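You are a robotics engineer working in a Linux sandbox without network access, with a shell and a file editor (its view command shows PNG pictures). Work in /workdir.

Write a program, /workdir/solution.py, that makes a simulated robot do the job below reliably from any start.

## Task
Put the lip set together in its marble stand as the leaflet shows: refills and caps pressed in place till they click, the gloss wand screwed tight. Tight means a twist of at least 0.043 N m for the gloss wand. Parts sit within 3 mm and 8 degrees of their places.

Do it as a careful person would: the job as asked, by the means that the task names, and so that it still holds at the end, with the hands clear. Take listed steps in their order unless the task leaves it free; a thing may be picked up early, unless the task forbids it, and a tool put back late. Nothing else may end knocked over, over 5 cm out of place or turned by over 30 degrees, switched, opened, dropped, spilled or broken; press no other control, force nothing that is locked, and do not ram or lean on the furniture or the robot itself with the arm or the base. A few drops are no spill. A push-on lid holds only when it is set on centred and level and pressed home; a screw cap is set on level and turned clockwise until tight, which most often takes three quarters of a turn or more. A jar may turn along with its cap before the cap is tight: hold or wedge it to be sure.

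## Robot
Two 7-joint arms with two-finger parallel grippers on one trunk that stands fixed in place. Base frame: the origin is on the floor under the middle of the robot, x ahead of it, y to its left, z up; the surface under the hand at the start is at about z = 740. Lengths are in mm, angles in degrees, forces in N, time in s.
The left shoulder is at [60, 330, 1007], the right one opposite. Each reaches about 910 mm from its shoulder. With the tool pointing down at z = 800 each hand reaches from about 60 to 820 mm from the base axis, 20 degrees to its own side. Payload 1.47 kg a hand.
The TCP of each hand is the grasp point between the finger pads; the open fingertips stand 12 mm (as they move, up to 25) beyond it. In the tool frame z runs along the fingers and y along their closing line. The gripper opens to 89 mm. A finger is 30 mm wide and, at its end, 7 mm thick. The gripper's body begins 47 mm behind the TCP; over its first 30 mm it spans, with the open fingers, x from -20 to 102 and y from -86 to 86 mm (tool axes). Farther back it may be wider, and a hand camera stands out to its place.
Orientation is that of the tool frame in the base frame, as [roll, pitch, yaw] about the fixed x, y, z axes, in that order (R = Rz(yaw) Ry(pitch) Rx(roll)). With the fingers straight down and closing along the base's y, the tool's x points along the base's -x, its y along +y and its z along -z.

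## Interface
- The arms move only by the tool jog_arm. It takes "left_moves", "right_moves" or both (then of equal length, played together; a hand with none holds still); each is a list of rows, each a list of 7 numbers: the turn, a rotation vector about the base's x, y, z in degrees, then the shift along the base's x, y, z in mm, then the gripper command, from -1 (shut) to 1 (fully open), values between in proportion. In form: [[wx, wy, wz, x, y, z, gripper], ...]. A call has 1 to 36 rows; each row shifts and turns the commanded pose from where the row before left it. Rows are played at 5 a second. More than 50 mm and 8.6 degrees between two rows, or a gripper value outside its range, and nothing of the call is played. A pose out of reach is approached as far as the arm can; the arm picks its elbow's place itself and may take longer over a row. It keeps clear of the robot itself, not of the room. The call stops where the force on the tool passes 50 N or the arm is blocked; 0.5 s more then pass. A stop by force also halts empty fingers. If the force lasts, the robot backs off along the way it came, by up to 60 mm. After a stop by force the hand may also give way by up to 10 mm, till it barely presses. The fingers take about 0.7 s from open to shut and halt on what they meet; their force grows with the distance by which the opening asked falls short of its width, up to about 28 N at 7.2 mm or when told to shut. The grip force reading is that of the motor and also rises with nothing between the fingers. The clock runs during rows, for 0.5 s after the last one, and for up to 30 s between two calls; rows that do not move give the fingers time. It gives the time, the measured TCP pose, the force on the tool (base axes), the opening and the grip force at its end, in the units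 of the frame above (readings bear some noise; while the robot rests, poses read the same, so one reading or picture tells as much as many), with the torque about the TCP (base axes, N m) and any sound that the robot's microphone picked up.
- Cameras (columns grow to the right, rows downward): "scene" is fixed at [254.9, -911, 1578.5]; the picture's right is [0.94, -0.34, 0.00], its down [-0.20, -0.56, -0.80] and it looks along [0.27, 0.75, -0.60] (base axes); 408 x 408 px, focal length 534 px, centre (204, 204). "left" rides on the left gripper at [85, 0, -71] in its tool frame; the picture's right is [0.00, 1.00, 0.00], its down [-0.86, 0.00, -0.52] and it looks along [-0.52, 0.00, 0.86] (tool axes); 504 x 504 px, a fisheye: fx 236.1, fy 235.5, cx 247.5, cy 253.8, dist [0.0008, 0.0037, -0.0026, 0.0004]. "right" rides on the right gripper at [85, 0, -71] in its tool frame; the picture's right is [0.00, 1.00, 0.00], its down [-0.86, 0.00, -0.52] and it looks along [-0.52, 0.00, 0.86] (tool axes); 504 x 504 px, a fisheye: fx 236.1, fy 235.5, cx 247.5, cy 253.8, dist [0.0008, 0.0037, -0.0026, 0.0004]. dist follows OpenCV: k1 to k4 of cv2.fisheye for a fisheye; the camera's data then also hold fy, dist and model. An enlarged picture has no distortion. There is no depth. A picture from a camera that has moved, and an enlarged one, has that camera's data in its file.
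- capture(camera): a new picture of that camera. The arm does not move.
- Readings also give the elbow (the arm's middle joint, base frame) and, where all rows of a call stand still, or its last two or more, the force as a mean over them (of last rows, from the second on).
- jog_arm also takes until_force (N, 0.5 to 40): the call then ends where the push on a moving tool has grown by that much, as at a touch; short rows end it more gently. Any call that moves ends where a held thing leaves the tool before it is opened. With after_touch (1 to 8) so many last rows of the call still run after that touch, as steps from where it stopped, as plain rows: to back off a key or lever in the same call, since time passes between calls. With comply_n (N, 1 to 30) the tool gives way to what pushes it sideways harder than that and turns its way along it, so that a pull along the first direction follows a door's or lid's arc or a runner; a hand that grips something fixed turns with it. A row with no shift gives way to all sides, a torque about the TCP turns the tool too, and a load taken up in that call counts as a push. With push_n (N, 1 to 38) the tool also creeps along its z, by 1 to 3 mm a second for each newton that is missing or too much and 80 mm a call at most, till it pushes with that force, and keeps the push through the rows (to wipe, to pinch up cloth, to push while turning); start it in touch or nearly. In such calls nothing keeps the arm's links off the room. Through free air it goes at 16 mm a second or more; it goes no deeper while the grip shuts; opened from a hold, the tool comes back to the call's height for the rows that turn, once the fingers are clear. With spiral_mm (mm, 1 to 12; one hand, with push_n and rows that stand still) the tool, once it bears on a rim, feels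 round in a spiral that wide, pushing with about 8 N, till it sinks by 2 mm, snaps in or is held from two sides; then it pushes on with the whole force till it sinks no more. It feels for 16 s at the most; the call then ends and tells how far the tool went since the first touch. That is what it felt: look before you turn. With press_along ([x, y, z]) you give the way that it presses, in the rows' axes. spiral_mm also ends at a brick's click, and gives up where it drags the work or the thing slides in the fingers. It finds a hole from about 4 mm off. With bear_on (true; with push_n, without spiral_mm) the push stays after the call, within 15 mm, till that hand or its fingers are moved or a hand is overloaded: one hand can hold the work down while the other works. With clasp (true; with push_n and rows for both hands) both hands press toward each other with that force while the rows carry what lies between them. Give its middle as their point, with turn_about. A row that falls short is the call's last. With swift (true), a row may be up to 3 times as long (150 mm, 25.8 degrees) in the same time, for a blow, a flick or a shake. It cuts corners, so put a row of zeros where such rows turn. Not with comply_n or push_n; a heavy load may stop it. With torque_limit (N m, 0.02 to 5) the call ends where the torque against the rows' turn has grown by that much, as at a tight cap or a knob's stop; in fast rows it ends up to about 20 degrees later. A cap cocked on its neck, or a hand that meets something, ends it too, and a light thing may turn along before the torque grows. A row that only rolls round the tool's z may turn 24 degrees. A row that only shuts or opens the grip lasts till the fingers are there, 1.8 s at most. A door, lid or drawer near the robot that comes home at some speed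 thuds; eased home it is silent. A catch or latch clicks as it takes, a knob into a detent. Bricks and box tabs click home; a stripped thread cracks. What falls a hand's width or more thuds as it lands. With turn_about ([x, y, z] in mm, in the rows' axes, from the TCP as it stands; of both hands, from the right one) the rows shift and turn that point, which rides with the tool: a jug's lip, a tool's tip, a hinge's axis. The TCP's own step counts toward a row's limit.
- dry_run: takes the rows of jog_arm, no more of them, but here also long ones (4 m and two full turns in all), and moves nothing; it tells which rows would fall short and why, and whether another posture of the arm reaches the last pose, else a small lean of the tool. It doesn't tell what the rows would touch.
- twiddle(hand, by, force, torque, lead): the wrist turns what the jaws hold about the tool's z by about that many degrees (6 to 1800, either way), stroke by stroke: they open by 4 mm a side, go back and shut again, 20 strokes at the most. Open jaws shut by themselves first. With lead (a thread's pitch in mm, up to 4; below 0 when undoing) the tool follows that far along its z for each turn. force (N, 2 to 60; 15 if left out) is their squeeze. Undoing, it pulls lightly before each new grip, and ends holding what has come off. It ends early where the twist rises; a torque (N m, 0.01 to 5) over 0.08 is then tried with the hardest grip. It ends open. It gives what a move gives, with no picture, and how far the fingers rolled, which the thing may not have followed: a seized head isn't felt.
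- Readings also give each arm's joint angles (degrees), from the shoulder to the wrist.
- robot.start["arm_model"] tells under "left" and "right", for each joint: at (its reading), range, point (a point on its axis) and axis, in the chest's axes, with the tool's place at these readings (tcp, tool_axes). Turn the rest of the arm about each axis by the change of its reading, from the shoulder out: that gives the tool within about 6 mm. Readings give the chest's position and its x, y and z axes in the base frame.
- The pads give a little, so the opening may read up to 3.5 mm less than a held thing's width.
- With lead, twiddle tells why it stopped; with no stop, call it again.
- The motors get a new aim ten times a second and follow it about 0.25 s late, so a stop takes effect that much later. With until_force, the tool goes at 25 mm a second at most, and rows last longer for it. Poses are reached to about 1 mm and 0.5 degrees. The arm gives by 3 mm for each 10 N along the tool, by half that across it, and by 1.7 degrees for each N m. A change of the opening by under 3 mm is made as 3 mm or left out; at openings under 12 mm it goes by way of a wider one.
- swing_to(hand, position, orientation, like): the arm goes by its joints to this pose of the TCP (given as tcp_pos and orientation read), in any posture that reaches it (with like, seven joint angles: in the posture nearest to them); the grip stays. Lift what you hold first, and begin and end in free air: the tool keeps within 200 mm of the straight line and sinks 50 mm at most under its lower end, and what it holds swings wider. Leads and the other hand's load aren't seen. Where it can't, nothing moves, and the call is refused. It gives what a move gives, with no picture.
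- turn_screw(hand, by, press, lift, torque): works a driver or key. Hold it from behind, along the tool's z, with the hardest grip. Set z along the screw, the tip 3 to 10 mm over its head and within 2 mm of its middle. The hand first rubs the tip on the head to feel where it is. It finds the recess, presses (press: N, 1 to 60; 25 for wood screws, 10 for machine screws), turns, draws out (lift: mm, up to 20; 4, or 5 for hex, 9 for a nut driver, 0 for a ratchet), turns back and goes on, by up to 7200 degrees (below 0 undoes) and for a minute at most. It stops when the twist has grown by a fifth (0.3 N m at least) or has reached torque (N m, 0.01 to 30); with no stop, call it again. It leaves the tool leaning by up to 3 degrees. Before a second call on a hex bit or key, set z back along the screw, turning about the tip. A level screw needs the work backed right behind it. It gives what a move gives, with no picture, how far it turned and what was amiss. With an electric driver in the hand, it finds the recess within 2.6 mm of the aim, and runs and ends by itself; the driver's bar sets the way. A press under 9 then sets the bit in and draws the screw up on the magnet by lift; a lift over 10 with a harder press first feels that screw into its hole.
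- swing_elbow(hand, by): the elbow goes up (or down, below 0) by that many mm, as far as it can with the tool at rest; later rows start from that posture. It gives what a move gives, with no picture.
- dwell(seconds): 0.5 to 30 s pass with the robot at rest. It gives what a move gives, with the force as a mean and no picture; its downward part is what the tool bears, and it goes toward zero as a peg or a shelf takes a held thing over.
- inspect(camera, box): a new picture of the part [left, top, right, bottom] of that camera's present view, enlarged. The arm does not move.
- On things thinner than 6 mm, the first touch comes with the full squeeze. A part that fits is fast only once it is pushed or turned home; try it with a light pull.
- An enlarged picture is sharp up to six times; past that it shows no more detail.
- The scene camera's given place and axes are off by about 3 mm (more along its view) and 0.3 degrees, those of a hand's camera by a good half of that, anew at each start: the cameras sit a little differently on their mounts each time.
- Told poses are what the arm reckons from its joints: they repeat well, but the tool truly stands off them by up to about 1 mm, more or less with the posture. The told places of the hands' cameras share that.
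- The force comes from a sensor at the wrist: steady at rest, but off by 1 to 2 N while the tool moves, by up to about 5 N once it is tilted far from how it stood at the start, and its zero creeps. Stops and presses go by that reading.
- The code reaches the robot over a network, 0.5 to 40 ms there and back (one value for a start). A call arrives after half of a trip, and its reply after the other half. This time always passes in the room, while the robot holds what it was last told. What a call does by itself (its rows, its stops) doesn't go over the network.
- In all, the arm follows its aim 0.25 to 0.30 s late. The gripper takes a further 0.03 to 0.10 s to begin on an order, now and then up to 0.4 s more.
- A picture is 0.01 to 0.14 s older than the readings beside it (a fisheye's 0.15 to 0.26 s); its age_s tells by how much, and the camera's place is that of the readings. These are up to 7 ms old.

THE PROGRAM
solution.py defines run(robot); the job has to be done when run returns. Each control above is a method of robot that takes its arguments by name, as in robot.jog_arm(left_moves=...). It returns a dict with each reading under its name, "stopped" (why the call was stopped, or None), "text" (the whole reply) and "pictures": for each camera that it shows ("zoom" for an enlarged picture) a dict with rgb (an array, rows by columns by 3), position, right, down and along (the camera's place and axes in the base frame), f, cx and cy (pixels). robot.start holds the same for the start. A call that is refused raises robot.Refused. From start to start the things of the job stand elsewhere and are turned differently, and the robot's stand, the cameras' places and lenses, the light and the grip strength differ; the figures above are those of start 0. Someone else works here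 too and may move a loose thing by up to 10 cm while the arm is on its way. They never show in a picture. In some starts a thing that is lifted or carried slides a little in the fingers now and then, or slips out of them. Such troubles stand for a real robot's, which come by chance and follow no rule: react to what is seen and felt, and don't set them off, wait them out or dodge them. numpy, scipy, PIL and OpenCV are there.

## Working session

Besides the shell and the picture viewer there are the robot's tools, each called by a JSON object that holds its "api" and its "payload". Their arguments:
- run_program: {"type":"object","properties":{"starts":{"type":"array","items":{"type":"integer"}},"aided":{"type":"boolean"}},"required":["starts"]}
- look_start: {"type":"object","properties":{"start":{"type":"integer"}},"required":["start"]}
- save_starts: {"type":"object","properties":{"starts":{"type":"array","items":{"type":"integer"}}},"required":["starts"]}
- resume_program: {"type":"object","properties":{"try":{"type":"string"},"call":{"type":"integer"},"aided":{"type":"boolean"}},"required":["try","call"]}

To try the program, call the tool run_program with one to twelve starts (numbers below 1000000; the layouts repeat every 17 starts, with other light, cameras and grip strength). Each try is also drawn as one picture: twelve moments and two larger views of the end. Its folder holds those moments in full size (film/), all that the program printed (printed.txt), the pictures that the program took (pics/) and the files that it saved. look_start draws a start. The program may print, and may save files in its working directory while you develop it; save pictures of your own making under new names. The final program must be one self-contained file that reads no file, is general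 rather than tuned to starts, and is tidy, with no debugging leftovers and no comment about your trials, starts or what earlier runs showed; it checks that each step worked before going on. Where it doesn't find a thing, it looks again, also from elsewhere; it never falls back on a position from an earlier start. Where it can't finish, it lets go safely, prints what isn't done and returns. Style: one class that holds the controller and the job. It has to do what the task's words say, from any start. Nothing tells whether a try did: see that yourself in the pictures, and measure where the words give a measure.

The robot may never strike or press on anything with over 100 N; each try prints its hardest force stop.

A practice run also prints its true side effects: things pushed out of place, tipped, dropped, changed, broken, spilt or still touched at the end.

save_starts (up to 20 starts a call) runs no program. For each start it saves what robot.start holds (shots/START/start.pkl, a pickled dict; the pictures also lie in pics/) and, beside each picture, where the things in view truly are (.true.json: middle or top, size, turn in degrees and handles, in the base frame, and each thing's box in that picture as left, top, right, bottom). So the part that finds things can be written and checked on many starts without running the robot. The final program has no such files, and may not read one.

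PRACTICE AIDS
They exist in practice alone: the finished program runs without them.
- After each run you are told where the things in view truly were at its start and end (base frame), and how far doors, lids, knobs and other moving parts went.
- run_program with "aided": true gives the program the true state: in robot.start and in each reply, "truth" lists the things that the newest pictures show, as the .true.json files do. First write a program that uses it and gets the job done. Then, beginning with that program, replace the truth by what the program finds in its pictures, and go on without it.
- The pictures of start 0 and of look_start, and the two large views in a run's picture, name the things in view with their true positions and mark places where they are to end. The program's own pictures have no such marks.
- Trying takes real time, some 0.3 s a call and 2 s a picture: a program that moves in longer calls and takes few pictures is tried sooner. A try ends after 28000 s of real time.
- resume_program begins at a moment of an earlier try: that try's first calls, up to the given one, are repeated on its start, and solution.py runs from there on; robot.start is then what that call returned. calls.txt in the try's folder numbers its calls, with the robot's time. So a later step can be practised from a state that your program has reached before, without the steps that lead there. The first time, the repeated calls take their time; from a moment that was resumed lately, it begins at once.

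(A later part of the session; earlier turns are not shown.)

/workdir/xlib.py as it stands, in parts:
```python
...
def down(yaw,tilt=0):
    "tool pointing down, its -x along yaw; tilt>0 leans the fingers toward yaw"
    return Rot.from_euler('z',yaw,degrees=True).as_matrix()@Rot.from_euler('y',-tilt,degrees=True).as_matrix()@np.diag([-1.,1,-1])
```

```bash
mkdir -p /workdir/src && cd /workdir/src && cat > a_head.py <<'EOF'
"""Puts the lip set together in its marble stand, in the leaflet's order.

Lengths are in mm, angles in degrees and forces in N. A pose is a 4 x 4 matrix in the base
frame; most helpers also take stacks of poses. A thing's own frame lies in the middle of its
foot, with z along its length.
"""
from types import SimpleNamespace as Record

import cv2
import numpy as np
from scipy.spatial.transform import Rotation

TABLE = 740.0
HANDS = {'left': 1, 'right': -1}
FULL_OPENING = 89.0
WRIST_BACK = 247.0


def body(*rings, x=0.0):
    """A stack of rings (height, half size, corner radius, colour of the surface that follows)."""
    sizes = np.array([(z, *np.broadcast_to(half, 2), radius) for z, half, radius, _ in rings], float)
    return Record(x=x, rings=sizes, colours=[ring[3] for ring in rings])


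def bore(floor, top, half, radius, chamfer, x=0.0):
    """A hole with a chamfered mouth."""
    mouth = radius + chamfer if radius else 0
    return body((floor, half, radius, 'hole'), (top - chamfer, half, radius, 'hole'),
                (top, half + chamfer, mouth, 'hole'), x=x)


def shape_of(kind, colour):
    """The solid bodies and the holes of a kind of thing."""
    c = colour
    return {
        'leaflet': ([body((0, (210, 1), 0, c), (325, (210, 1), 0, c))], []),
        'stand': ([body((0, (85, 36), 4, c), (26, (85, 36), 4, c))],
                  [bore(8, 26, half, 0, 1.5, x) for x, half in ((-52, 12.85), (0, 12.85), (52, 9.35))]),
        'holder': ([body((0, (75, 28), 4, c), (16, (75, 28), 4, c)),
                    body((16, 12, 3, c), (62, 12, 3, c), x=48)],
                   [bore(4, 16, 7.5, 7.5, 1, x) for x in (-52, -8)]),
        'case': ([body((0, 12.5, 2, c), (34, 12.5, 2, c), (34, 9.75, 0, 'gold'), (43, 9.75, 0, 'gold'),
                       (44, 8.75, 0, 'gold'))], [bore(8, 44, 7.35, 7.35, 1)]),
        'cap': ([body((0, 12.5, 2, c), (48, 12.5, 2, c), (48, 9, 0, 'gold'))],
                [body((0, 10.1, 0, 'hole'), (45, 10.1, 0, 'hole'))]),
        'tube': ([body((0, 9, 2, c), (58, 9, 2, c), (58, 6, 6, 'grey'), (65, 6, 6, 'grey'))],
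                 [bore(20, 65, 3.5, 3.5, 1.1)]),
        'refill': ([body((0, 7, 7, c), (38, 7, 7, 'gold'), (53, 7, 7, c), (53, 6, 6, c), (62, 6, 6, c),
                         (67.5, 3.5, 3.5, c))], []),
        'wand': ([body((0, 2, 2, 'orange'), (10, 2, 2, 'grey'), (43, 2, 2, 'gold'), (43, 9.5, 9.5, 'gold'),
                       (80, 9.5, 9.5, 'gold'), (81, 8.5, 8.5, 'gold'))], []),
    }[kind]


# Poses

def shift(x=0.0, y=0.0, z=0.0):
    """Poses that only shift."""
    x, y, z = np.broadcast_arrays(x, y, z)
    poses = np.zeros(x.shape + (4, 4)) + np.eye(4)
    poses[..., :3, 3] = np.stack([x, y, z], -1)
    return poses


def turn(x=0.0, y=0.0, z=0.0):
    """Poses that only turn, by a rotation vector."""
    vector = np.stack(np.broadcast_arrays(x, y, z), -1)
    poses = shift(np.zeros(vector.shape[:-1]))
    matrices = Rotation.from_rotvec(vector.reshape(-1, 3), degrees=True).as_matrix()
    poses[..., :3, :3] = matrices.reshape(vector.shape[:-1] + (3, 3))
    return poses


def pose_from(position, rotation):
    pose = shift(*position)
    pose[:3, :3] = rotation
    return pose


def apply(poses, points):
    """Points of a frame, as seen from outside it."""
    return points @ np.swapaxes(poses[..., :3, :3], -1, -2) + poses[..., None, :3, 3]


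def difference(start, end):
    """The turn and the shift, in base axes, that lead from one pose to another."""
    rotation = end[..., :3, :3] @ np.swapaxes(start[..., :3, :3], -1, -2)
    return Rotation.from_matrix(rotation).as_rotvec(degrees=True), end[..., :3, 3] - start[..., :3, 3]


def apart(start, end):
    """By how many degrees and mm two poses differ."""
    return [np.linalg.norm(part, axis=-1) for part in difference(start, end)]


def lean(poses):
    """The angle between a pose's z axis and the vertical."""
    return np.degrees(np.arccos(np.clip(poses[..., 2, 2], -1, 1)))


def combinations(*values):
    """Every combination of the values, as one flat array for each."""
    return [grid.ravel() for grid in np.meshgrid(*values, indexing='ij')]


def pointing(heading, tilt):
    """The tool pointing down with its camera opposite the heading; a tilt swings the fingers that way."""
    return turn(z=heading) @ turn(y=180 - np.asarray(tilt, float))


inv = np.linalg.inv


# Boxes, as (poses, half sizes), stand in for solid things when room is checked.

def boxes_from(limits):
    limits = np.array(limits, float).reshape(-1, 3, 2)
    return shift(*limits.mean(2).T), np.abs(limits[..., 1] - limits[..., 0]) / 2


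def joined(*groups):
    return tuple(np.concatenate(parts) for parts in zip(*groups))


def gap(first, second):
    """A lower bound of the distance between two sets of boxes; the first may be a stack of sets."""
    (a, a_half), (b, b_half) = first, second
    relative = inv(a)[..., None, :3, :] @ b
    rotation, offset = relative[..., :3], relative[..., 3]
    spread = np.abs(rotation)
    along_a = np.abs(offset) - a_half[:, None] - np.einsum('...bij,bj->...bi', spread, b_half)
    along_b = (np.abs(np.einsum('...ij,...i->...j', rotation, offset)) - b_half
               - np.einsum('...abij,ai->...abj', spread, a_half))
    return np.maximum(along_a, along_b).max(-1).min((-1, -2))


def ray_lengths(origin, directions, boxes):
    """How far each ray runs till it meets each box."""
    lengths = []
    for inverse, half in zip(inv(boxes[0]), boxes[1]):
        start, way = apply(inverse, origin[None]).T, inverse[:3, :3] @ directions.T + 1e-9
        near = ((-np.sign(way) * half[:, None] - start) / way).max(0)
        far = ((np.sign(way) * half[:, None] - start) / way).min(0)
        lengths.append(np.where((near < far) & (near > 0), near, np.inf))
    return np.array(lengths)


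def fingertip(opening):
    """How far the fingers reach beyond the tool point; they swing on 55 mm links."""
    return np.sqrt(55 ** 2 - (opening / 2 - 9) ** 2) - 30


def finger_boxes(opening):
    y, tip = opening / 2, fingertip(opening)
    finger = [(-16, 16, y, y + 7, tip - 42, tip), (-8, 8, y + 7, y + 13, tip - 42, tip - 10),
              (-15, 15, y + 2, y + 21, tip - 56, tip - 36), (-15, 15, 12, y + 34, -50, tip - 52)]
    return boxes_from(finger + [(a, b, -c, -d, e, f) for a, b, c, d, e, f in finger])


def housing_boxes():
    poses, halves = boxes_from([(-20, 22, -54, 54, -80, -47), (-8, 8, -86, 86, -90, -44),
                                (-36, 36, -54, 54, -160, -80), (-56, -32, -25, 25, -120, -84),
                                (-45, 45, -45, 45, -290, -160), (30, 80, -6, 6, -128, -90)])
    camera = shift(92, 0, -83) @ turn(y=-31)
    return joined((poses, halves), (camera[None], np.array([[13.0, 14, 13]])))

EOF
cat > c_motion.py <<'EOF'
    # Arm model

    def load_arm(self, hand):
        start = self.robot.start
        chest = pose_from(start['chest position'], np.transpose(start['chest axes']))
        model = start['arm_model'][hand]
        axes = np.array(model['axis']) @ chest[:3, :3].T
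        tool = chest @ pose_from(model['tcp'], np.transpose(model['tool_axes']))
        tool[:3, :3] = Rotation.from_matrix(tool[:3, :3]).as_matrix()
        return Record(at=np.array(model['at']), limits=np.array(model['range']), tool=tool,
                      axes=axes / np.linalg.norm(axes, axis=1, keepdims=True),
                      points=apply(chest, np.array(model['point'])))

    def forward(self, hand, joints):
        """Tool poses, joint axes and joint places for a stack of joint angles."""
        arm = self.arms[hand]
        carried, axes, points = shift(np.zeros(len(joints))), [], []
        for axis, point, angles in zip(arm.axes, arm.points, (joints - arm.at).T):
            axes.append(carried[:, :3, :3] @ axis)
            points.append(carried[:, :3, :3] @ point + carried[:, :3, 3])
            carried = carried @ shift(*point) @ turn(*np.outer(axis, angles)) @ shift(*-point)
        return carried @ arm.tool, np.stack(axes, 1), np.stack(points, 1)

    def inverse(self, hand, poses):
        """Joint angles with the elbow up, and how well they reach each pose (below 0: not at all)."""
        arm = self.arms[hand]
        toward = poses[:, :3, 3] - WRIST_BACK * poses[:, :3, 2] - arm.points[0]
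        joints = np.tile([0.0, 30, 0, 90, 0, 70, 0], (len(poses), 1))
        joints[:, 0] = np.degrees(np.arctan2(toward[:, 1], toward[:, 0])) * arm.axes[0, 2]
        tools, axes, _ = self.forward(hand, joints)
        roll = np.einsum('nji,nj->ni', tools[:, :3, :3], poses[:, :3, 0])
        joints[:, 6] = np.degrees(np.arctan2(roll[:, 1], roll[:, 0])) * (axes[:, 6] * tools[:, :3, 2]).sum(1)
        for _ in range(24):
            tools, axes, points = self.forward(hand, joints)
            turns, shifts = difference(tools, poses)
            error = np.c_[shifts / 300, np.radians(turns), -0.3 * axes[:, 3, 2]]
            elbow_roll = 0.3 * np.cross(axes, axes[:, 3:4])[..., 2:] * (np.arange(7) < 3)[:, None]
            jacobian = np.concatenate([np.cross(axes, tools[:, None, :3, 3] - points) / 300, axes, elbow_roll], 2)
            damped = jacobian.transpose(0, 2, 1) @ jacobian + 0.002 * np.eye(7)
            step = (jacobian @ np.linalg.solve(damped, error[..., None]))[..., 0]
            joints += np.degrees(step / np.maximum(1, np.abs(step).max(1, keepdims=True) / 0.5))
        joints = (joints + 180) % 360 - 180
        spare_turn = np.minimum(joints - arm.limits[:, 0], arm.limits[:, 1] - joints).min(1) - 10
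        spare_reach = 636 - np.linalg.norm(points[:, 5] - arm.points[0], axis=1)
        found = np.abs(error[:, :6]).max(1) < 0.005
        return joints, np.where(found, np.minimum(spare_turn, spare_reach), -1)

    def joints(self, hand):
        return np.array(self.state[f'{hand}_joint angles'], float)

    def tool(self, hand):
        rotation = Rotation.from_euler('xyz', self.state[f'{hand}_orientation'], degrees=True)
        return pose_from(self.state[f'{hand}_tcp_pos'], rotation.as_matrix())

    def opening(self, hand):
        return self.state[f'{hand}_width']

    # Free room

    def obstacles(self, without=()):
        """The table and everything that is known to stand on it."""
        table = boxes_from([(200, 1500, -1500, 1500, TABLE - 100, TABLE)])
        return joined(table, *[(self.where(thing) @ thing.boxes[0], thing.boxes[1])
                               for thing in self.things.values()
                               if thing.pose is not None and not thing.hand and thing not in without])

    def room(self, poses, opening, obstacles, load=None):
        """The room left round the hand and its load at each pose, beyond a margin for the housing."""
        housing = housing_boxes()
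        boxes = [finger_boxes(opening), (housing[0], housing[1] + 5)]
        if load:
            boxes.append((load.pose @ load.boxes[0], load.boxes[1]))
        own, halves = joined(*boxes)
        return gap((poses[:, None] @ own, halves), obstacles)

    def arm_room(self, hand, joints, obstacles):
        """The room left round the forearm and the wrist."""
        points = self.forward(hand, joints)[2]
        centres = np.stack([points[:, 3] + share * (points[:, 5] - points[:, 3]) for share in (0, 0.35, 0.7, 1)], 1)
        return gap((shift(*np.moveaxis(centres, -1, 0)), np.full((4, 3), 60.0)), obstacles)

    # Moves

    def call(self, control, **arguments):
        self.state = getattr(self.robot, control)(**arguments)
        self.sounds.append(str(self.state.get('heard', '')))
        return not self.state['stopped']

    def rows(self, hand, poses):
        chain = np.concatenate([self.aim[hand][None], poses])
        turns, shifts = difference(chain[:-1], chain[1:])
        rows = np.c_[turns, shifts, np.full(len(poses), self.grip[hand])].tolist()
        return [{f'{hand}_moves': rows[first:first + 36]} for first in range(0, len(rows), 36)]

    def follow(self, hand, poses, **options):
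        """Takes the tool through the poses, one a row. False if something stopped it."""
        done = all(self.call('jog_arm', **rows, **options) for rows in self.rows(hand, poses))
        strayed = apart(self.tool(hand), poses[-1])[1] > 8
        self.aim[hand] = poses[-1] if done and not strayed and 'push_n' not in options else self.tool(hand)
        return done

    def slide(self, hand, goal, step=20.0, **options):
        """Moves the tool in a straight line, by at most `step` a row."""
        start = self.aim[hand]
        rotation, offset = difference(start, goal)
        count = int(max(np.linalg.norm(rotation) / 6, np.linalg.norm(offset) / step)) + 1
        shares = np.arange(1, count + 1) / count
        poses = turn(*np.outer(rotation, shares)) @ pose_from((0, 0, 0), start[:3, :3])
        poses[:, :3, 3] = start[:3, 3] + np.outer(shares, offset)
        return self.follow(hand, poses, **options)

    def rise(self, hand, by, **options):
        return self.slide(hand, shift(z=by) @ self.aim[hand], **options)

    def set_opening(self, hand, opening):
        grip = np.clip(2 * opening / FULL_OPENING - 1, -1, 1)
        if grip != self.grip[hand]:
            self.grip[hand] = grip
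            self.follow(hand, self.aim[hand][None])

    def lifted(self, hand, poses, by):
        """The poses raised, and drawn toward the shoulder where they would leave the arm's reach."""
        def wrist(tools):
            return tools[..., :3, 3] - WRIST_BACK * tools[..., :3, 2] - self.arms[hand].points[0]
        raised = shift(z=by) @ poses
        reach = np.maximum(np.linalg.norm(wrist(poses), axis=-1), 640)
        offset = wrist(raised)
        allowed = np.sqrt(np.maximum(reach ** 2 - offset[..., 2] ** 2, 1))
        excess = np.maximum(1 - allowed / np.linalg.norm(offset[..., :2], axis=-1), 0)
        return shift(-excess * offset[..., 0], -excess * offset[..., 1]) @ raised

    def swing(self, hand, goal, joints):
        angles = Rotation.from_matrix(goal[:3, :3]).as_euler('xyz', degrees=True)
        try:
            done = self.call('swing_to', hand=hand, position=goal[:3, 3].tolist(), orientation=angles.tolist(),
                             like=joints.tolist())
        except self.robot.Refused:
            return False
        self.aim[hand] = goal if done else self.tool(hand)
        return done

    def travel(self, hand, goal):
        """Takes the hand to a pose by its joints, going up first and down last as far as that needs."""
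        self.clear_way(hand)
        obstacles = self.obstacles()
        for height in (0, 40, 80, 130, 200, 280):
            ends = np.array([self.aim[hand], goal])
            ends = self.lifted(hand, ends, np.maximum(ends[:, 2, 3].min() + height - ends[:, 2, 3], 0))
            joints, spare = self.inverse(hand, ends)
            way = np.linspace(self.joints(hand) + joints[0] - self.inverse(hand, self.aim[hand][None])[0][0],
                              joints[1], 25)
            tools = self.forward(hand, way)[0]
            if spare[1] < -0.5 or self.room(tools, self.opening(hand), obstacles, self.load(hand)).min() < 25:
                continue
            if (not height or self.slide(hand, ends[0], 30)) and self.swing(hand, ends[1], joints[1]):
                return not height or self.slide(hand, goal, 30)
            if self.state['stopped']:
                break
        return False

    def clear_way(self, hand):
        """Sends the other arm out to its side."""
        other = next(name for name in HANDS if name != hand)
        if self.working != hand:
            self.working = other
            self.park(other)
            self.working = hand

    def park(self, hand):
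        side = HANDS[hand]
        goal = shift(330, 520 * side, TABLE + 310) @ pointing(180 + 30 * side, 0)
        if apart(self.aim[hand], goal)[1] > 10:
            self.travel(hand, goal)

EOF
```

```text
(no output)
```

```bash
cd /workdir/src; wc -l *; tail -5 a_head.py; tail -8 c_motion.py; python3 -c "
exec(open('a_head.py').read())
import sys; sys.path.insert(0,'..')
from xlib import down
print(np.round(pointing(30,20)[:3,:3]-down(30,20),6))"
```

```text
  166 a_head.py
  174 c_motion.py
  340 total
                                (-36, 36, -54, 54, -160, -80), (-56, -32, -25, 25, -120, -84),
                                (-45, 45, -45, 45, -290, -160), (30, 80, -6, 6, -128, -90)])
    camera = shift(92, 0, -83) @ turn(y=-31)
    return joined((poses, halves), (camera[None], np.array([[13.0, 14, 13]])))

            self.working = hand

    def park(self, hand):
        side = HANDS[hand]
        goal = shift(330, 520 * side, TABLE + 310) @ pointing(180 + 30 * side, 0)
        if apart(self.aim[hand], goal)[1] > 10:
            self.travel(hand, goal)

[[ 0.  0.  0.]
 [ 0. -0.  0.]
 [-0.  0.  0.]]
```

```bash
cd /workdir; grep -l -i "leaflet\|sheet\|card" shots/*/pics/*.true.json | head -3; python3 - <<'EOF'
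import pickle,glob,json
names=set()
for f in glob.glob('runs/*/log.pkl'):
    for e in pickle.load(open(f,'rb')):
        for t in e['truth'] or []:
            if t['name'] not in names: names.add(t['name']); print(f,e['tag'],t)
EOF
cat runs/015_start6/calls.txt | head -8
```

```text
runs/009_start24/log.pkl refill-52_in {'name': 'marble lipstick stand', 'centre': [490.0, 29.0, 753.0], 'size': [170.0, 72.0, 26.0], 'yaw': -46.0, 'tilt': 0, 'foot_top_z': [740.0, 766.0]}
runs/009_start24/log.pkl refill-52_in {'name': 'lipstick case', 'centre': [534.0, 174.0, 762.0], 'size': [25.0, 25.0, 44.0], 'yaw': -164.0, 'tilt': 0, 'foot_top_z': [740.0, 784.0]}
runs/009_start24/log.pkl refill-52_in {'name': 'lip gloss tube', 'centre': [527.0, -8.0, 780.0], 'size': [18.0, 18.0, 65.0], 'yaw': 44.0, 'tilt': 0, 'foot_top_z': [748.0, 813.0]}
runs/009_start24/log.pkl refill-52_in {'name': 'lipstick refill', 'centre': [453.0, 66.0, 782.0], 'size': [14.0, 14.0, 68.0], 'yaw': -46.0, 'tilt': 0, 'foot_top_z': [748.0, 816.0]}
runs/009_start24/log.pkl refill-52_in {'name': 'square lipstick cap', 'centre': [665.0, 19.0, 752.0], 'size': [25.0, 25.0, 48.0], 'yaw': 176.0, 'tilt': 90, 'foot_top_z': [740.0, 765.0]}
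runs/009_start24/log.pkl refill-52_in {'name': 'gloss wand', 'centre': [566.0, -310.0, 799.0], 'size': [19.0, 19.0, 81.0], 'yaw': -113.0, 'tilt': 0, 'foot_top_z': [759.0, 840.0]}
runs/009_start24/log.pkl refill-52_in {'name': 'refill holder', 'centre': [585.0, -265.0, 771.0], 'size': [150.0, 56.0, 62.0], 'yaw': -112.0, 'tilt': 0, 'foot_top_z': [740.0, 802.0]}
runs/009_start24/log.pkl refill-52_in {'name': 'lip set leaflet', 'centre': [878.0, 36.0, 873.0], 'size': [420.0, 193.0, 265.0], 'yaw': -83.0, 'tilt': 0, 'foot_top_z': [740.0, 1005.0]}
1 3.4 s swing_to
2 7.2 s swing_to
3 7.2 s capture
4 7.4 s capture
5 8.9 s swing_to
6 10.5 s jog_arm
7 11.3 s jog_arm
8 12.5 s jog_arm
```

```bash
cd /workdir/src && python3 - <<'EOF'
s=open('c_motion.py').read()
old=s[s.index("    def inverse("):s.index("        for _ in range(24):")]
new='''    def inverse(self, hand, poses, near=None):
        """Joint angles for each pose, elbow up or `near` given ones, and what they have to spare."""
        arm = self.arms[hand]
        if near is None:
            toward = poses[:, :3, 3] - WRIST_BACK * poses[:, :3, 2] - arm.points[0]
            joints, elbow = np.tile([0.0, 30, 0, 90, 0, 70, 0], (len(poses), 1)), 0
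            joints[:, 0] = np.degrees(np.arctan2(toward[:, 1], toward[:, 0])) * arm.axes[0, 2]
            tools, axes, _ = self.forward(hand, joints)
            roll = np.einsum('nji,nj->ni', tools[:, :3, :3], poses[:, :3, 0])
            joints[:, 6] = np.degrees(np.arctan2(roll[:, 1], roll[:, 0])) * (axes[:, 6] * tools[:, :3, 2]).sum(1)
        else:
            joints = near + np.zeros((len(poses), 7))
            elbow = self.forward(hand, joints)[1][:, 3, 2]
'''
s=s.replace(old,new).replace("np.radians(turns), -0.3 * axes[:, 3, 2]]","np.radians(turns), 0.3 * (elbow - axes[:, 3, 2])]")
s=s.replace("        joints = (joints + 180) % 360 - 180\n","        if near is None:\n            joints = (joints + 180) % 360 - 180\n")
old=s[s.index("    def travel("):s.index("    def clear_way(")]
new='''    def travel(self, hand, goal):
        """Takes the hand to a pose by its joints, going up first and down last as far as that needs."""
        self.clear_way(hand)
        obstacles = self.obstacles()
        for height in (0, 40, 80, 130, 200, 280):
            ends = np.array([self.aim[hand], goal])
            ends = self.lifted(hand, ends, np.maximum(ends[:, 2, 3].min() + height - ends[:, 2, 3], 0))
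            first = self.inverse(hand, ends[:1], self.joints(hand))[0][0]
            last = self.inverse(hand, ends[1:], self.inverse(hand, goal[None])[0])[0][0]
            tools = self.forward(hand, np.linspace(first, last, 30))[0]
            if self.room(tools, self.opening(hand), obstacles, self.load(hand)).min() < 25:
                continue
            if self.reposition(hand, ends[0]) and self.swing(hand, ends[1], last):
                return self.reposition(hand, goal)
            if self.state['stopped']:
                break
        return False

    def reposition(self, hand, goal):
        return apart(self.aim[hand], goal)[1] < 1 or self.slide(hand, goal, 30)

'''
s=s.replace(old,new)
open('c_motion.py','w').write(s)
EOF
cat > b_init.py <<'EOF'

class LipSetJob:
    """Finds the parts with the hand cameras and assembles them."""

    def __init__(self, robot):
        self.robot = robot
        self.state = robot.start
        self.sounds = []
        self.working = None
        self.arms = {hand: self.load_arm(hand) for hand in HANDS}
        self.aim = {hand: self.tool(hand) for hand in HANDS}
        self.grip = {hand: 1.0 for hand in HANDS}
        self.cameras = {hand: self.load_camera(hand) for hand in HANDS}
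        self.things = {name: new_thing(name, kind, colour) for name, kind, colour in THINGS}

    def where(self, thing):
        """A thing's pose; its own record counts from the hand or the thing that carries it."""
        if thing.hand:
            return self.tool(thing.hand) @ thing.pose
        return thing.pose if thing.parent is None else self.where(thing.parent) @ thing.pose

    def load(self, hand):
        return next((thing for thing in self.things.values() if thing.hand == hand), None)

EOF
cat > a2_things.py <<'EOF'

# Things

THINGS = [('leaflet', 'leaflet', 'grey'), ('stand', 'stand', 'grey'), ('holder', 'holder', 'grey'),
          ('red refill', 'refill', 'red'), ('plum refill', 'refill', 'plum'), ('wand', 'wand', 'gold'),
          ('tube', 'tube', 'orange'), ('black cap', 'cap', 'black'), ('black case', 'case', 'black'),
          ('pink cap', 'cap', 'pink'), ('pink case', 'case', 'pink')]


def new_thing(name, kind, colour):
    solids, holes = shape_of(kind, colour)
    limits = []
    for solid in solids:
        for (low, x, y, _), (high, *_) in zip(solid.rings, solid.rings[1:]):
            if high > low:
                limits.append((solid.x - x, solid.x + x, -y, y, low, high))
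    return Record(name=name, kind=kind, colour=colour, solids=solids, holes=holes, boxes=boxes_from(limits),
                  height=max(limit[5] for limit in limits), pose=None, parent=None, hand=None)


def project(view, points):
    """The columns and rows at which a picture shows points of the base frame."""
    local = (points - view.pose[:3, 3]) @ view.pose[:3, :3]
    if view.fisheye:
        radius = np.hypot(local[..., 0], local[..., 1]) + 1e-9
        scale = np.arctan2(radius, local[..., 2]) / radius
    else:
        scale = 1 / np.maximum(local[..., 2], 1)
    return view.centre + view.focal * local[..., :2] * scale[..., None]


def unit(vectors):
    return vectors / (np.linalg.norm(vectors, axis=-1, keepdims=True) + 1e-9)

EOF
cat > d_camera.py <<'EOF'
    # Pictures

    def load_camera(self, hand):
        view = self.view_of(hand, self.robot.start['pictures'][hand], np.eye(4))
        return Record(lens=view, mount=inv(view.tool) @ view.pose, correction=np.eye(4), wood=None)

    def view_of(self, hand, picture, correction):
        axes = np.transpose([picture['right'], picture['down'], picture['along']])
        pose = pose_from(picture['position'], Rotation.from_matrix(axes).as_matrix())
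        return Record(hand=hand, rgb=picture['rgb'], pose=pose @ correction, tool=self.tool(hand),
                      opening=self.opening(hand), fisheye=picture.get('model') == 'fisheye',
                      focal=np.array([picture['f'], picture.get('fy', picture['f'])]),
                      centre=np.array([picture['cx'], picture['cy']]) - 0.5)

    def picture(self, hand, point=None, radius=None):
        """The hand camera's whole view, or the surroundings of a point enlarged."""
        self.call('dwell', seconds=0.5)
        camera = self.cameras[hand]
        if point is None:
            return self.view_of(hand, self.robot.capture(camera=hand)['pictures'][hand], camera.correction)
        camera.lens.pose = self.tool(hand) @ camera.mount
        size = len(camera.lens.rgb)
        half = np.clip(camera.lens.focal[0] * radius / np.linalg.norm(point - camera.lens.pose[:3, 3]), 42, 150)
        middle = np.clip(project(camera.lens, point), half, size - half)
        box = np.r_[middle - half, middle + half].round().astype(int).tolist()
        return self.view_of(hand, self.robot.inspect(camera=hand, box=box)['pictures']['zoom'], camera.correction)

    def go_and_face(self, point, distance, toward, hands=HANDS, target=None):
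        """Brings a hand to where its camera sees the point from about the direction `toward`."""
        obstacles = self.obstacles()
        screens = self.obstacles(without=[target])
        headings, tilts = combinations(np.arange(0, 360, 20), (-25, -10, 0, 10, 25, 40))
        poses = shift(*point) @ pointing(headings, tilts) @ shift(z=-distance)
        roomy = self.room(poses, FULL_OPENING, obstacles) > 26
        choices = []
        for hand in hands:
            joints, spare = self.inverse(hand, poses)
            sight = unit((poses @ self.cameras[hand].mount)[:, :3, 3] - point)
            hidden = ray_lengths(point, sight, screens).min(0) < distance
            cost = (np.degrees(np.arccos(np.clip(sight @ unit(np.array(toward, float)), -1, 1))) + 60 * hidden
                    + 0.03 * np.abs(joints - self.joints(hand)).max(1) + 12 * (hand != self.working))
            usable = roomy & (spare > 0) & (self.arm_room(hand, joints, obstacles) > 10)
            choices += [(cost[i], hand, poses[i]) for i in np.flatnonzero(usable)]
        for _, hand, pose in sorted(choices, key=lambda choice: choice[0])[:3]:
            if self.travel(hand, pose):
                self.set_opening(hand, FULL_OPENING)
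                return hand
        return None

EOF
cat > x_collect.py <<'EOF'

import pickle, time
np.set_printoptions(precision=1,suppress=True,linewidth=160)
class Spy:
    def __init__(s,r): s.r=r; s.truth={}; s.start=r.start; s.Refused=r.Refused; s.note(r.start)
    def note(s,rep):
        s.now=rep.get('truth') or []
        for t in s.now: s.truth[(t['name'],tuple(t['centre']))]=t
    def __getattr__(s,k):
        def f(**a):
            try: rep=getattr(s.r,k)(**a)
            except s.r.Refused as e: print('REFUSED',k,e); raise
            if rep.get('stopped'): print('STOP',k,rep['stopped'])
            if k in('capture','inspect'): s.note(rep)
            return rep
        return f
def run(robot):
    robot=Spy(robot); j=LipSetJob(robot); log=[]
    def keep(tag,v): log.append((tag,dict(vars(v)),robot.now))
    for h in HANDS: keep('start',j.view_of(h,robot.start['pictures'][h],np.eye(4)))
    for h,side in HANDS.items():
        for x in (470,700):
            ok=j.go_and_face(np.array([x,220*side,TABLE]),300,(0,0,1),[h]); print(h,x,ok,j.tool(h)[:3,3],lean(j.tool(h)),j.joints(h))
            keep('survey',j.picture(h))
            if x==470: keep('fingers',j.picture(h,apply(j.tool(h),np.array([[0,0,-5.]]))[0],68))
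    T=list(robot.truth.values()); print(len(T))
    free=list(j.things.values())
    for t in T:
        kind=[k for k in('leaflet','stand','holder','refill','wand','tube','cap','case') if k in t['name']][0]
        th=[a for a in free if a.kind==kind and a.pose is None]
        if not th: print('extra',t); continue
        th=th[0]; c=t['centre']
        if kind=='leaflet': th.pose=shift(c[0],c[1],TABLE)@turn(z=t['yaw'])@shift(y=-96)@turn(x=-36)
        elif t['tilt']>45: th.pose=shift(*c)@turn(z=t['yaw'])@turn(y=90)@shift(z=-th.height/2)
        else: th.pose=shift(c[0],c[1],t['foot_top_z'][0])@turn(z=t['yaw'])
    rng=np.random.default_rng(int(robot.start['left_tcp_pos'][0]*10))
    for th in sorted(free,key=lambda a:-a.pose[1,3] if a.pose is not None else 0):
        if th.pose is None: print('missing',th.name); continue
        if th.kind in('leaflet','refill','wand'): continue
        P=apply(th.pose,np.array([[0,0,th.height/2]]))[0]; a0=rng.uniform(0,6.28)
        big=th.kind in('stand','holder')
        for k in range(3 if th.kind=='stand' else 2):
            a=a0+k*2.1; e=(0.9,0.35,0.5)[k]
            t0=time.time(); h=j.go_and_face(P,110 if big else 90,(e*np.cos(a),e*np.sin(a),1),target=th)
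            if not h: print('no view',th.name); continue
            v=j.picture(h,P,110 if big else 55); keep(th.kind,v); log[-1][1]['target']=P
            d=unit(v.pose[:3,3]-P); print(th.name,h,'elev %.0f'%np.degrees(np.arccos(d[2])),'%.1fs'%(time.time()-t0),j.joints(h))
    pickle.dump(dict(log=log,truth=T),open('data.pkl','wb'))
EOF
cat a_head.py a2_things.py b_init.py c_motion.py d_camera.py x_collect.py > ../solution.py; python3 -m py_compile ../solution.py
```

```text
(no output)
```

{"api": "run_program", "payload": {"starts": [102], "aided": true}}

```text
start 102: the program ran to its end; ended at 90 s after 65 calls; force stops 0; side effects: none; picture: runs/016_start102/film.png
truly, at the start (base frame, mm): marble lipstick stand middle [520.0, 128.0, 753.0], turned 40.0 degrees; lipstick case middle [780.0, -71.0, 762.0], turned -34.0 degrees; lipstick case middle [644.0, 331.0, 762.0], turned 54.0 degrees; lip gloss tube middle [779.0, 12.0, 772.0], turned -103.0 degrees; lipstick refill middle [607.0, -211.0, 778.0], turned -124.0 degrees; square lipstick cap middle [674.0, 189.0, 752.0], turned 85.0 degrees; lipstick refill middle [632.0, -175.0, 778.0], turned -124.0 degrees; square lipstick cap middle [686.0, -90.0, 752.0], turned 64.0 degrees; gloss wand middle [576.0, -258.0, 799.0], turned -124.0 degrees
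truly, at the end (base frame, mm): marble lipstick stand middle [520.0, 128.0, 753.0], turned 40.0 degrees; lipstick case middle [780.0, -71.0, 762.0], turned -34.0 degrees; lipstick case middle [644.0, 331.0, 762.0], turned 54.0 degrees; lip gloss tube middle [779.0, 12.0, 772.0], turned -103.0 degrees; lipstick refill middle [607.0, -211.0, 778.0], turned -124.0 degrees; square lipstick cap middle [674.0, 189.0, 752.0], turned 85.0 degrees; lipstick refill middle [632.0, -175.0, 778.0], turned -124.0 degrees; square lipstick cap middle [686.0, -90.0, 752.0], turned 64.0 degrees; gloss wand middle [576.0, -258.0, 799.0], turned -124.0 degrees; refill holder middle [603.0, -218.0, 771.0], turned -124.0 degrees; lip set leaflet middle [972.0, -9.0, 873.0], turned -85.0 degrees
left 470 left [ 518.9  237.8 1035.1] 169.99802054511719 [  15.     5.3   -6.4   98.1    5.2   85.5 -152. ]
left 700 left [ 691.1  271.4 1034.8] 169.89999999999998 [  1.2  32.    0.6  62.9   9.7  83.1 -79.2]
right 470 right [ 430.4 -252.8 1035.5] 170.09949999834217 [  8.9 -26.5   0.  133.4   5.7  64.7 -33.3]
right 700 right [ 651.  -237.8 1035.4] 170.09949999834214 [  7.2  15.8   1.1  88.4   1.8  66.1 -12.3]
11
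pink case left elev 38 2.6s [-0.5 40.   0.5 77.6 -0.3 72.4  0.2]
pink case left elev 18 2.1s [  5.7  34.3  -2.2  88.2  -7.8  63.2 127.7]
black cap left elev 53 1.6s [ 12.4  21.9   0.6 122.2  14.2  11.3 159.9]
black cap left elev 18 2.6s [  6.9  34.9   2.4  90.8  10.6  51.6 -77.7]
stand left elev 35 1.9s [ 22.2  21.1  -2.7 106.4   8.3  60.5  34.9]
stand left elev 25 1.8s [ 27.2  13.6  -3.7 118.1   1.3  48.4 162.7]
stand left elev 25 2.4s [ 19.9  13.4   4.  118.4  -1.1  48.2 -75.7]
tube left elev 53 1.4s [  27.9   48.9   -0.9   71.6  -17.3   38.5 -140.8]
tube left elev 3 1.6s [ 19.1  52.6  -1.1  64.1  23.8  46.6 -55.4]
black case right elev 53 2.8s [ 13.5  49.6   0.4  70.4  25.2  45.2 118. ]
black case right elev 3 1.4s [ 21.2  44.2   1.5  81.8 -19.4  32.2  36.8]
pink cap right elev 38 2.0s [  23.9   38.7   -0.3   85.5   -8.7   48.7 -131. ]
pink cap right elev 18 2.4s [ 25.2  51.8   0.3  60.7 -10.4  70.7 109.1]
holder right elev 1 1.4s [ 24.7  36.3  -0.9  82.4 -20.6  76.8 131.1]
holder right elev 15 1.3s [ 15.1  31.3  -1.   87.1  -4.   70.6 155.8]
```

```bash
cd /workdir/src && sed -i "s/; print(h,x,ok,j.tool(h)\[:3,3\],lean(j.tool(h)),j.joints(h))/; ok or print('no survey pose',h,x)/; s/^            d=unit(v.pose.*$//; s/; print(len(T))//" x_collect.py && cat a_head.py a2_things.py b_init.py c_motion.py d_camera.py x_collect.py > ../solution.py; python3 -m py_compile ../solution.py
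```

```text
(no output)
```

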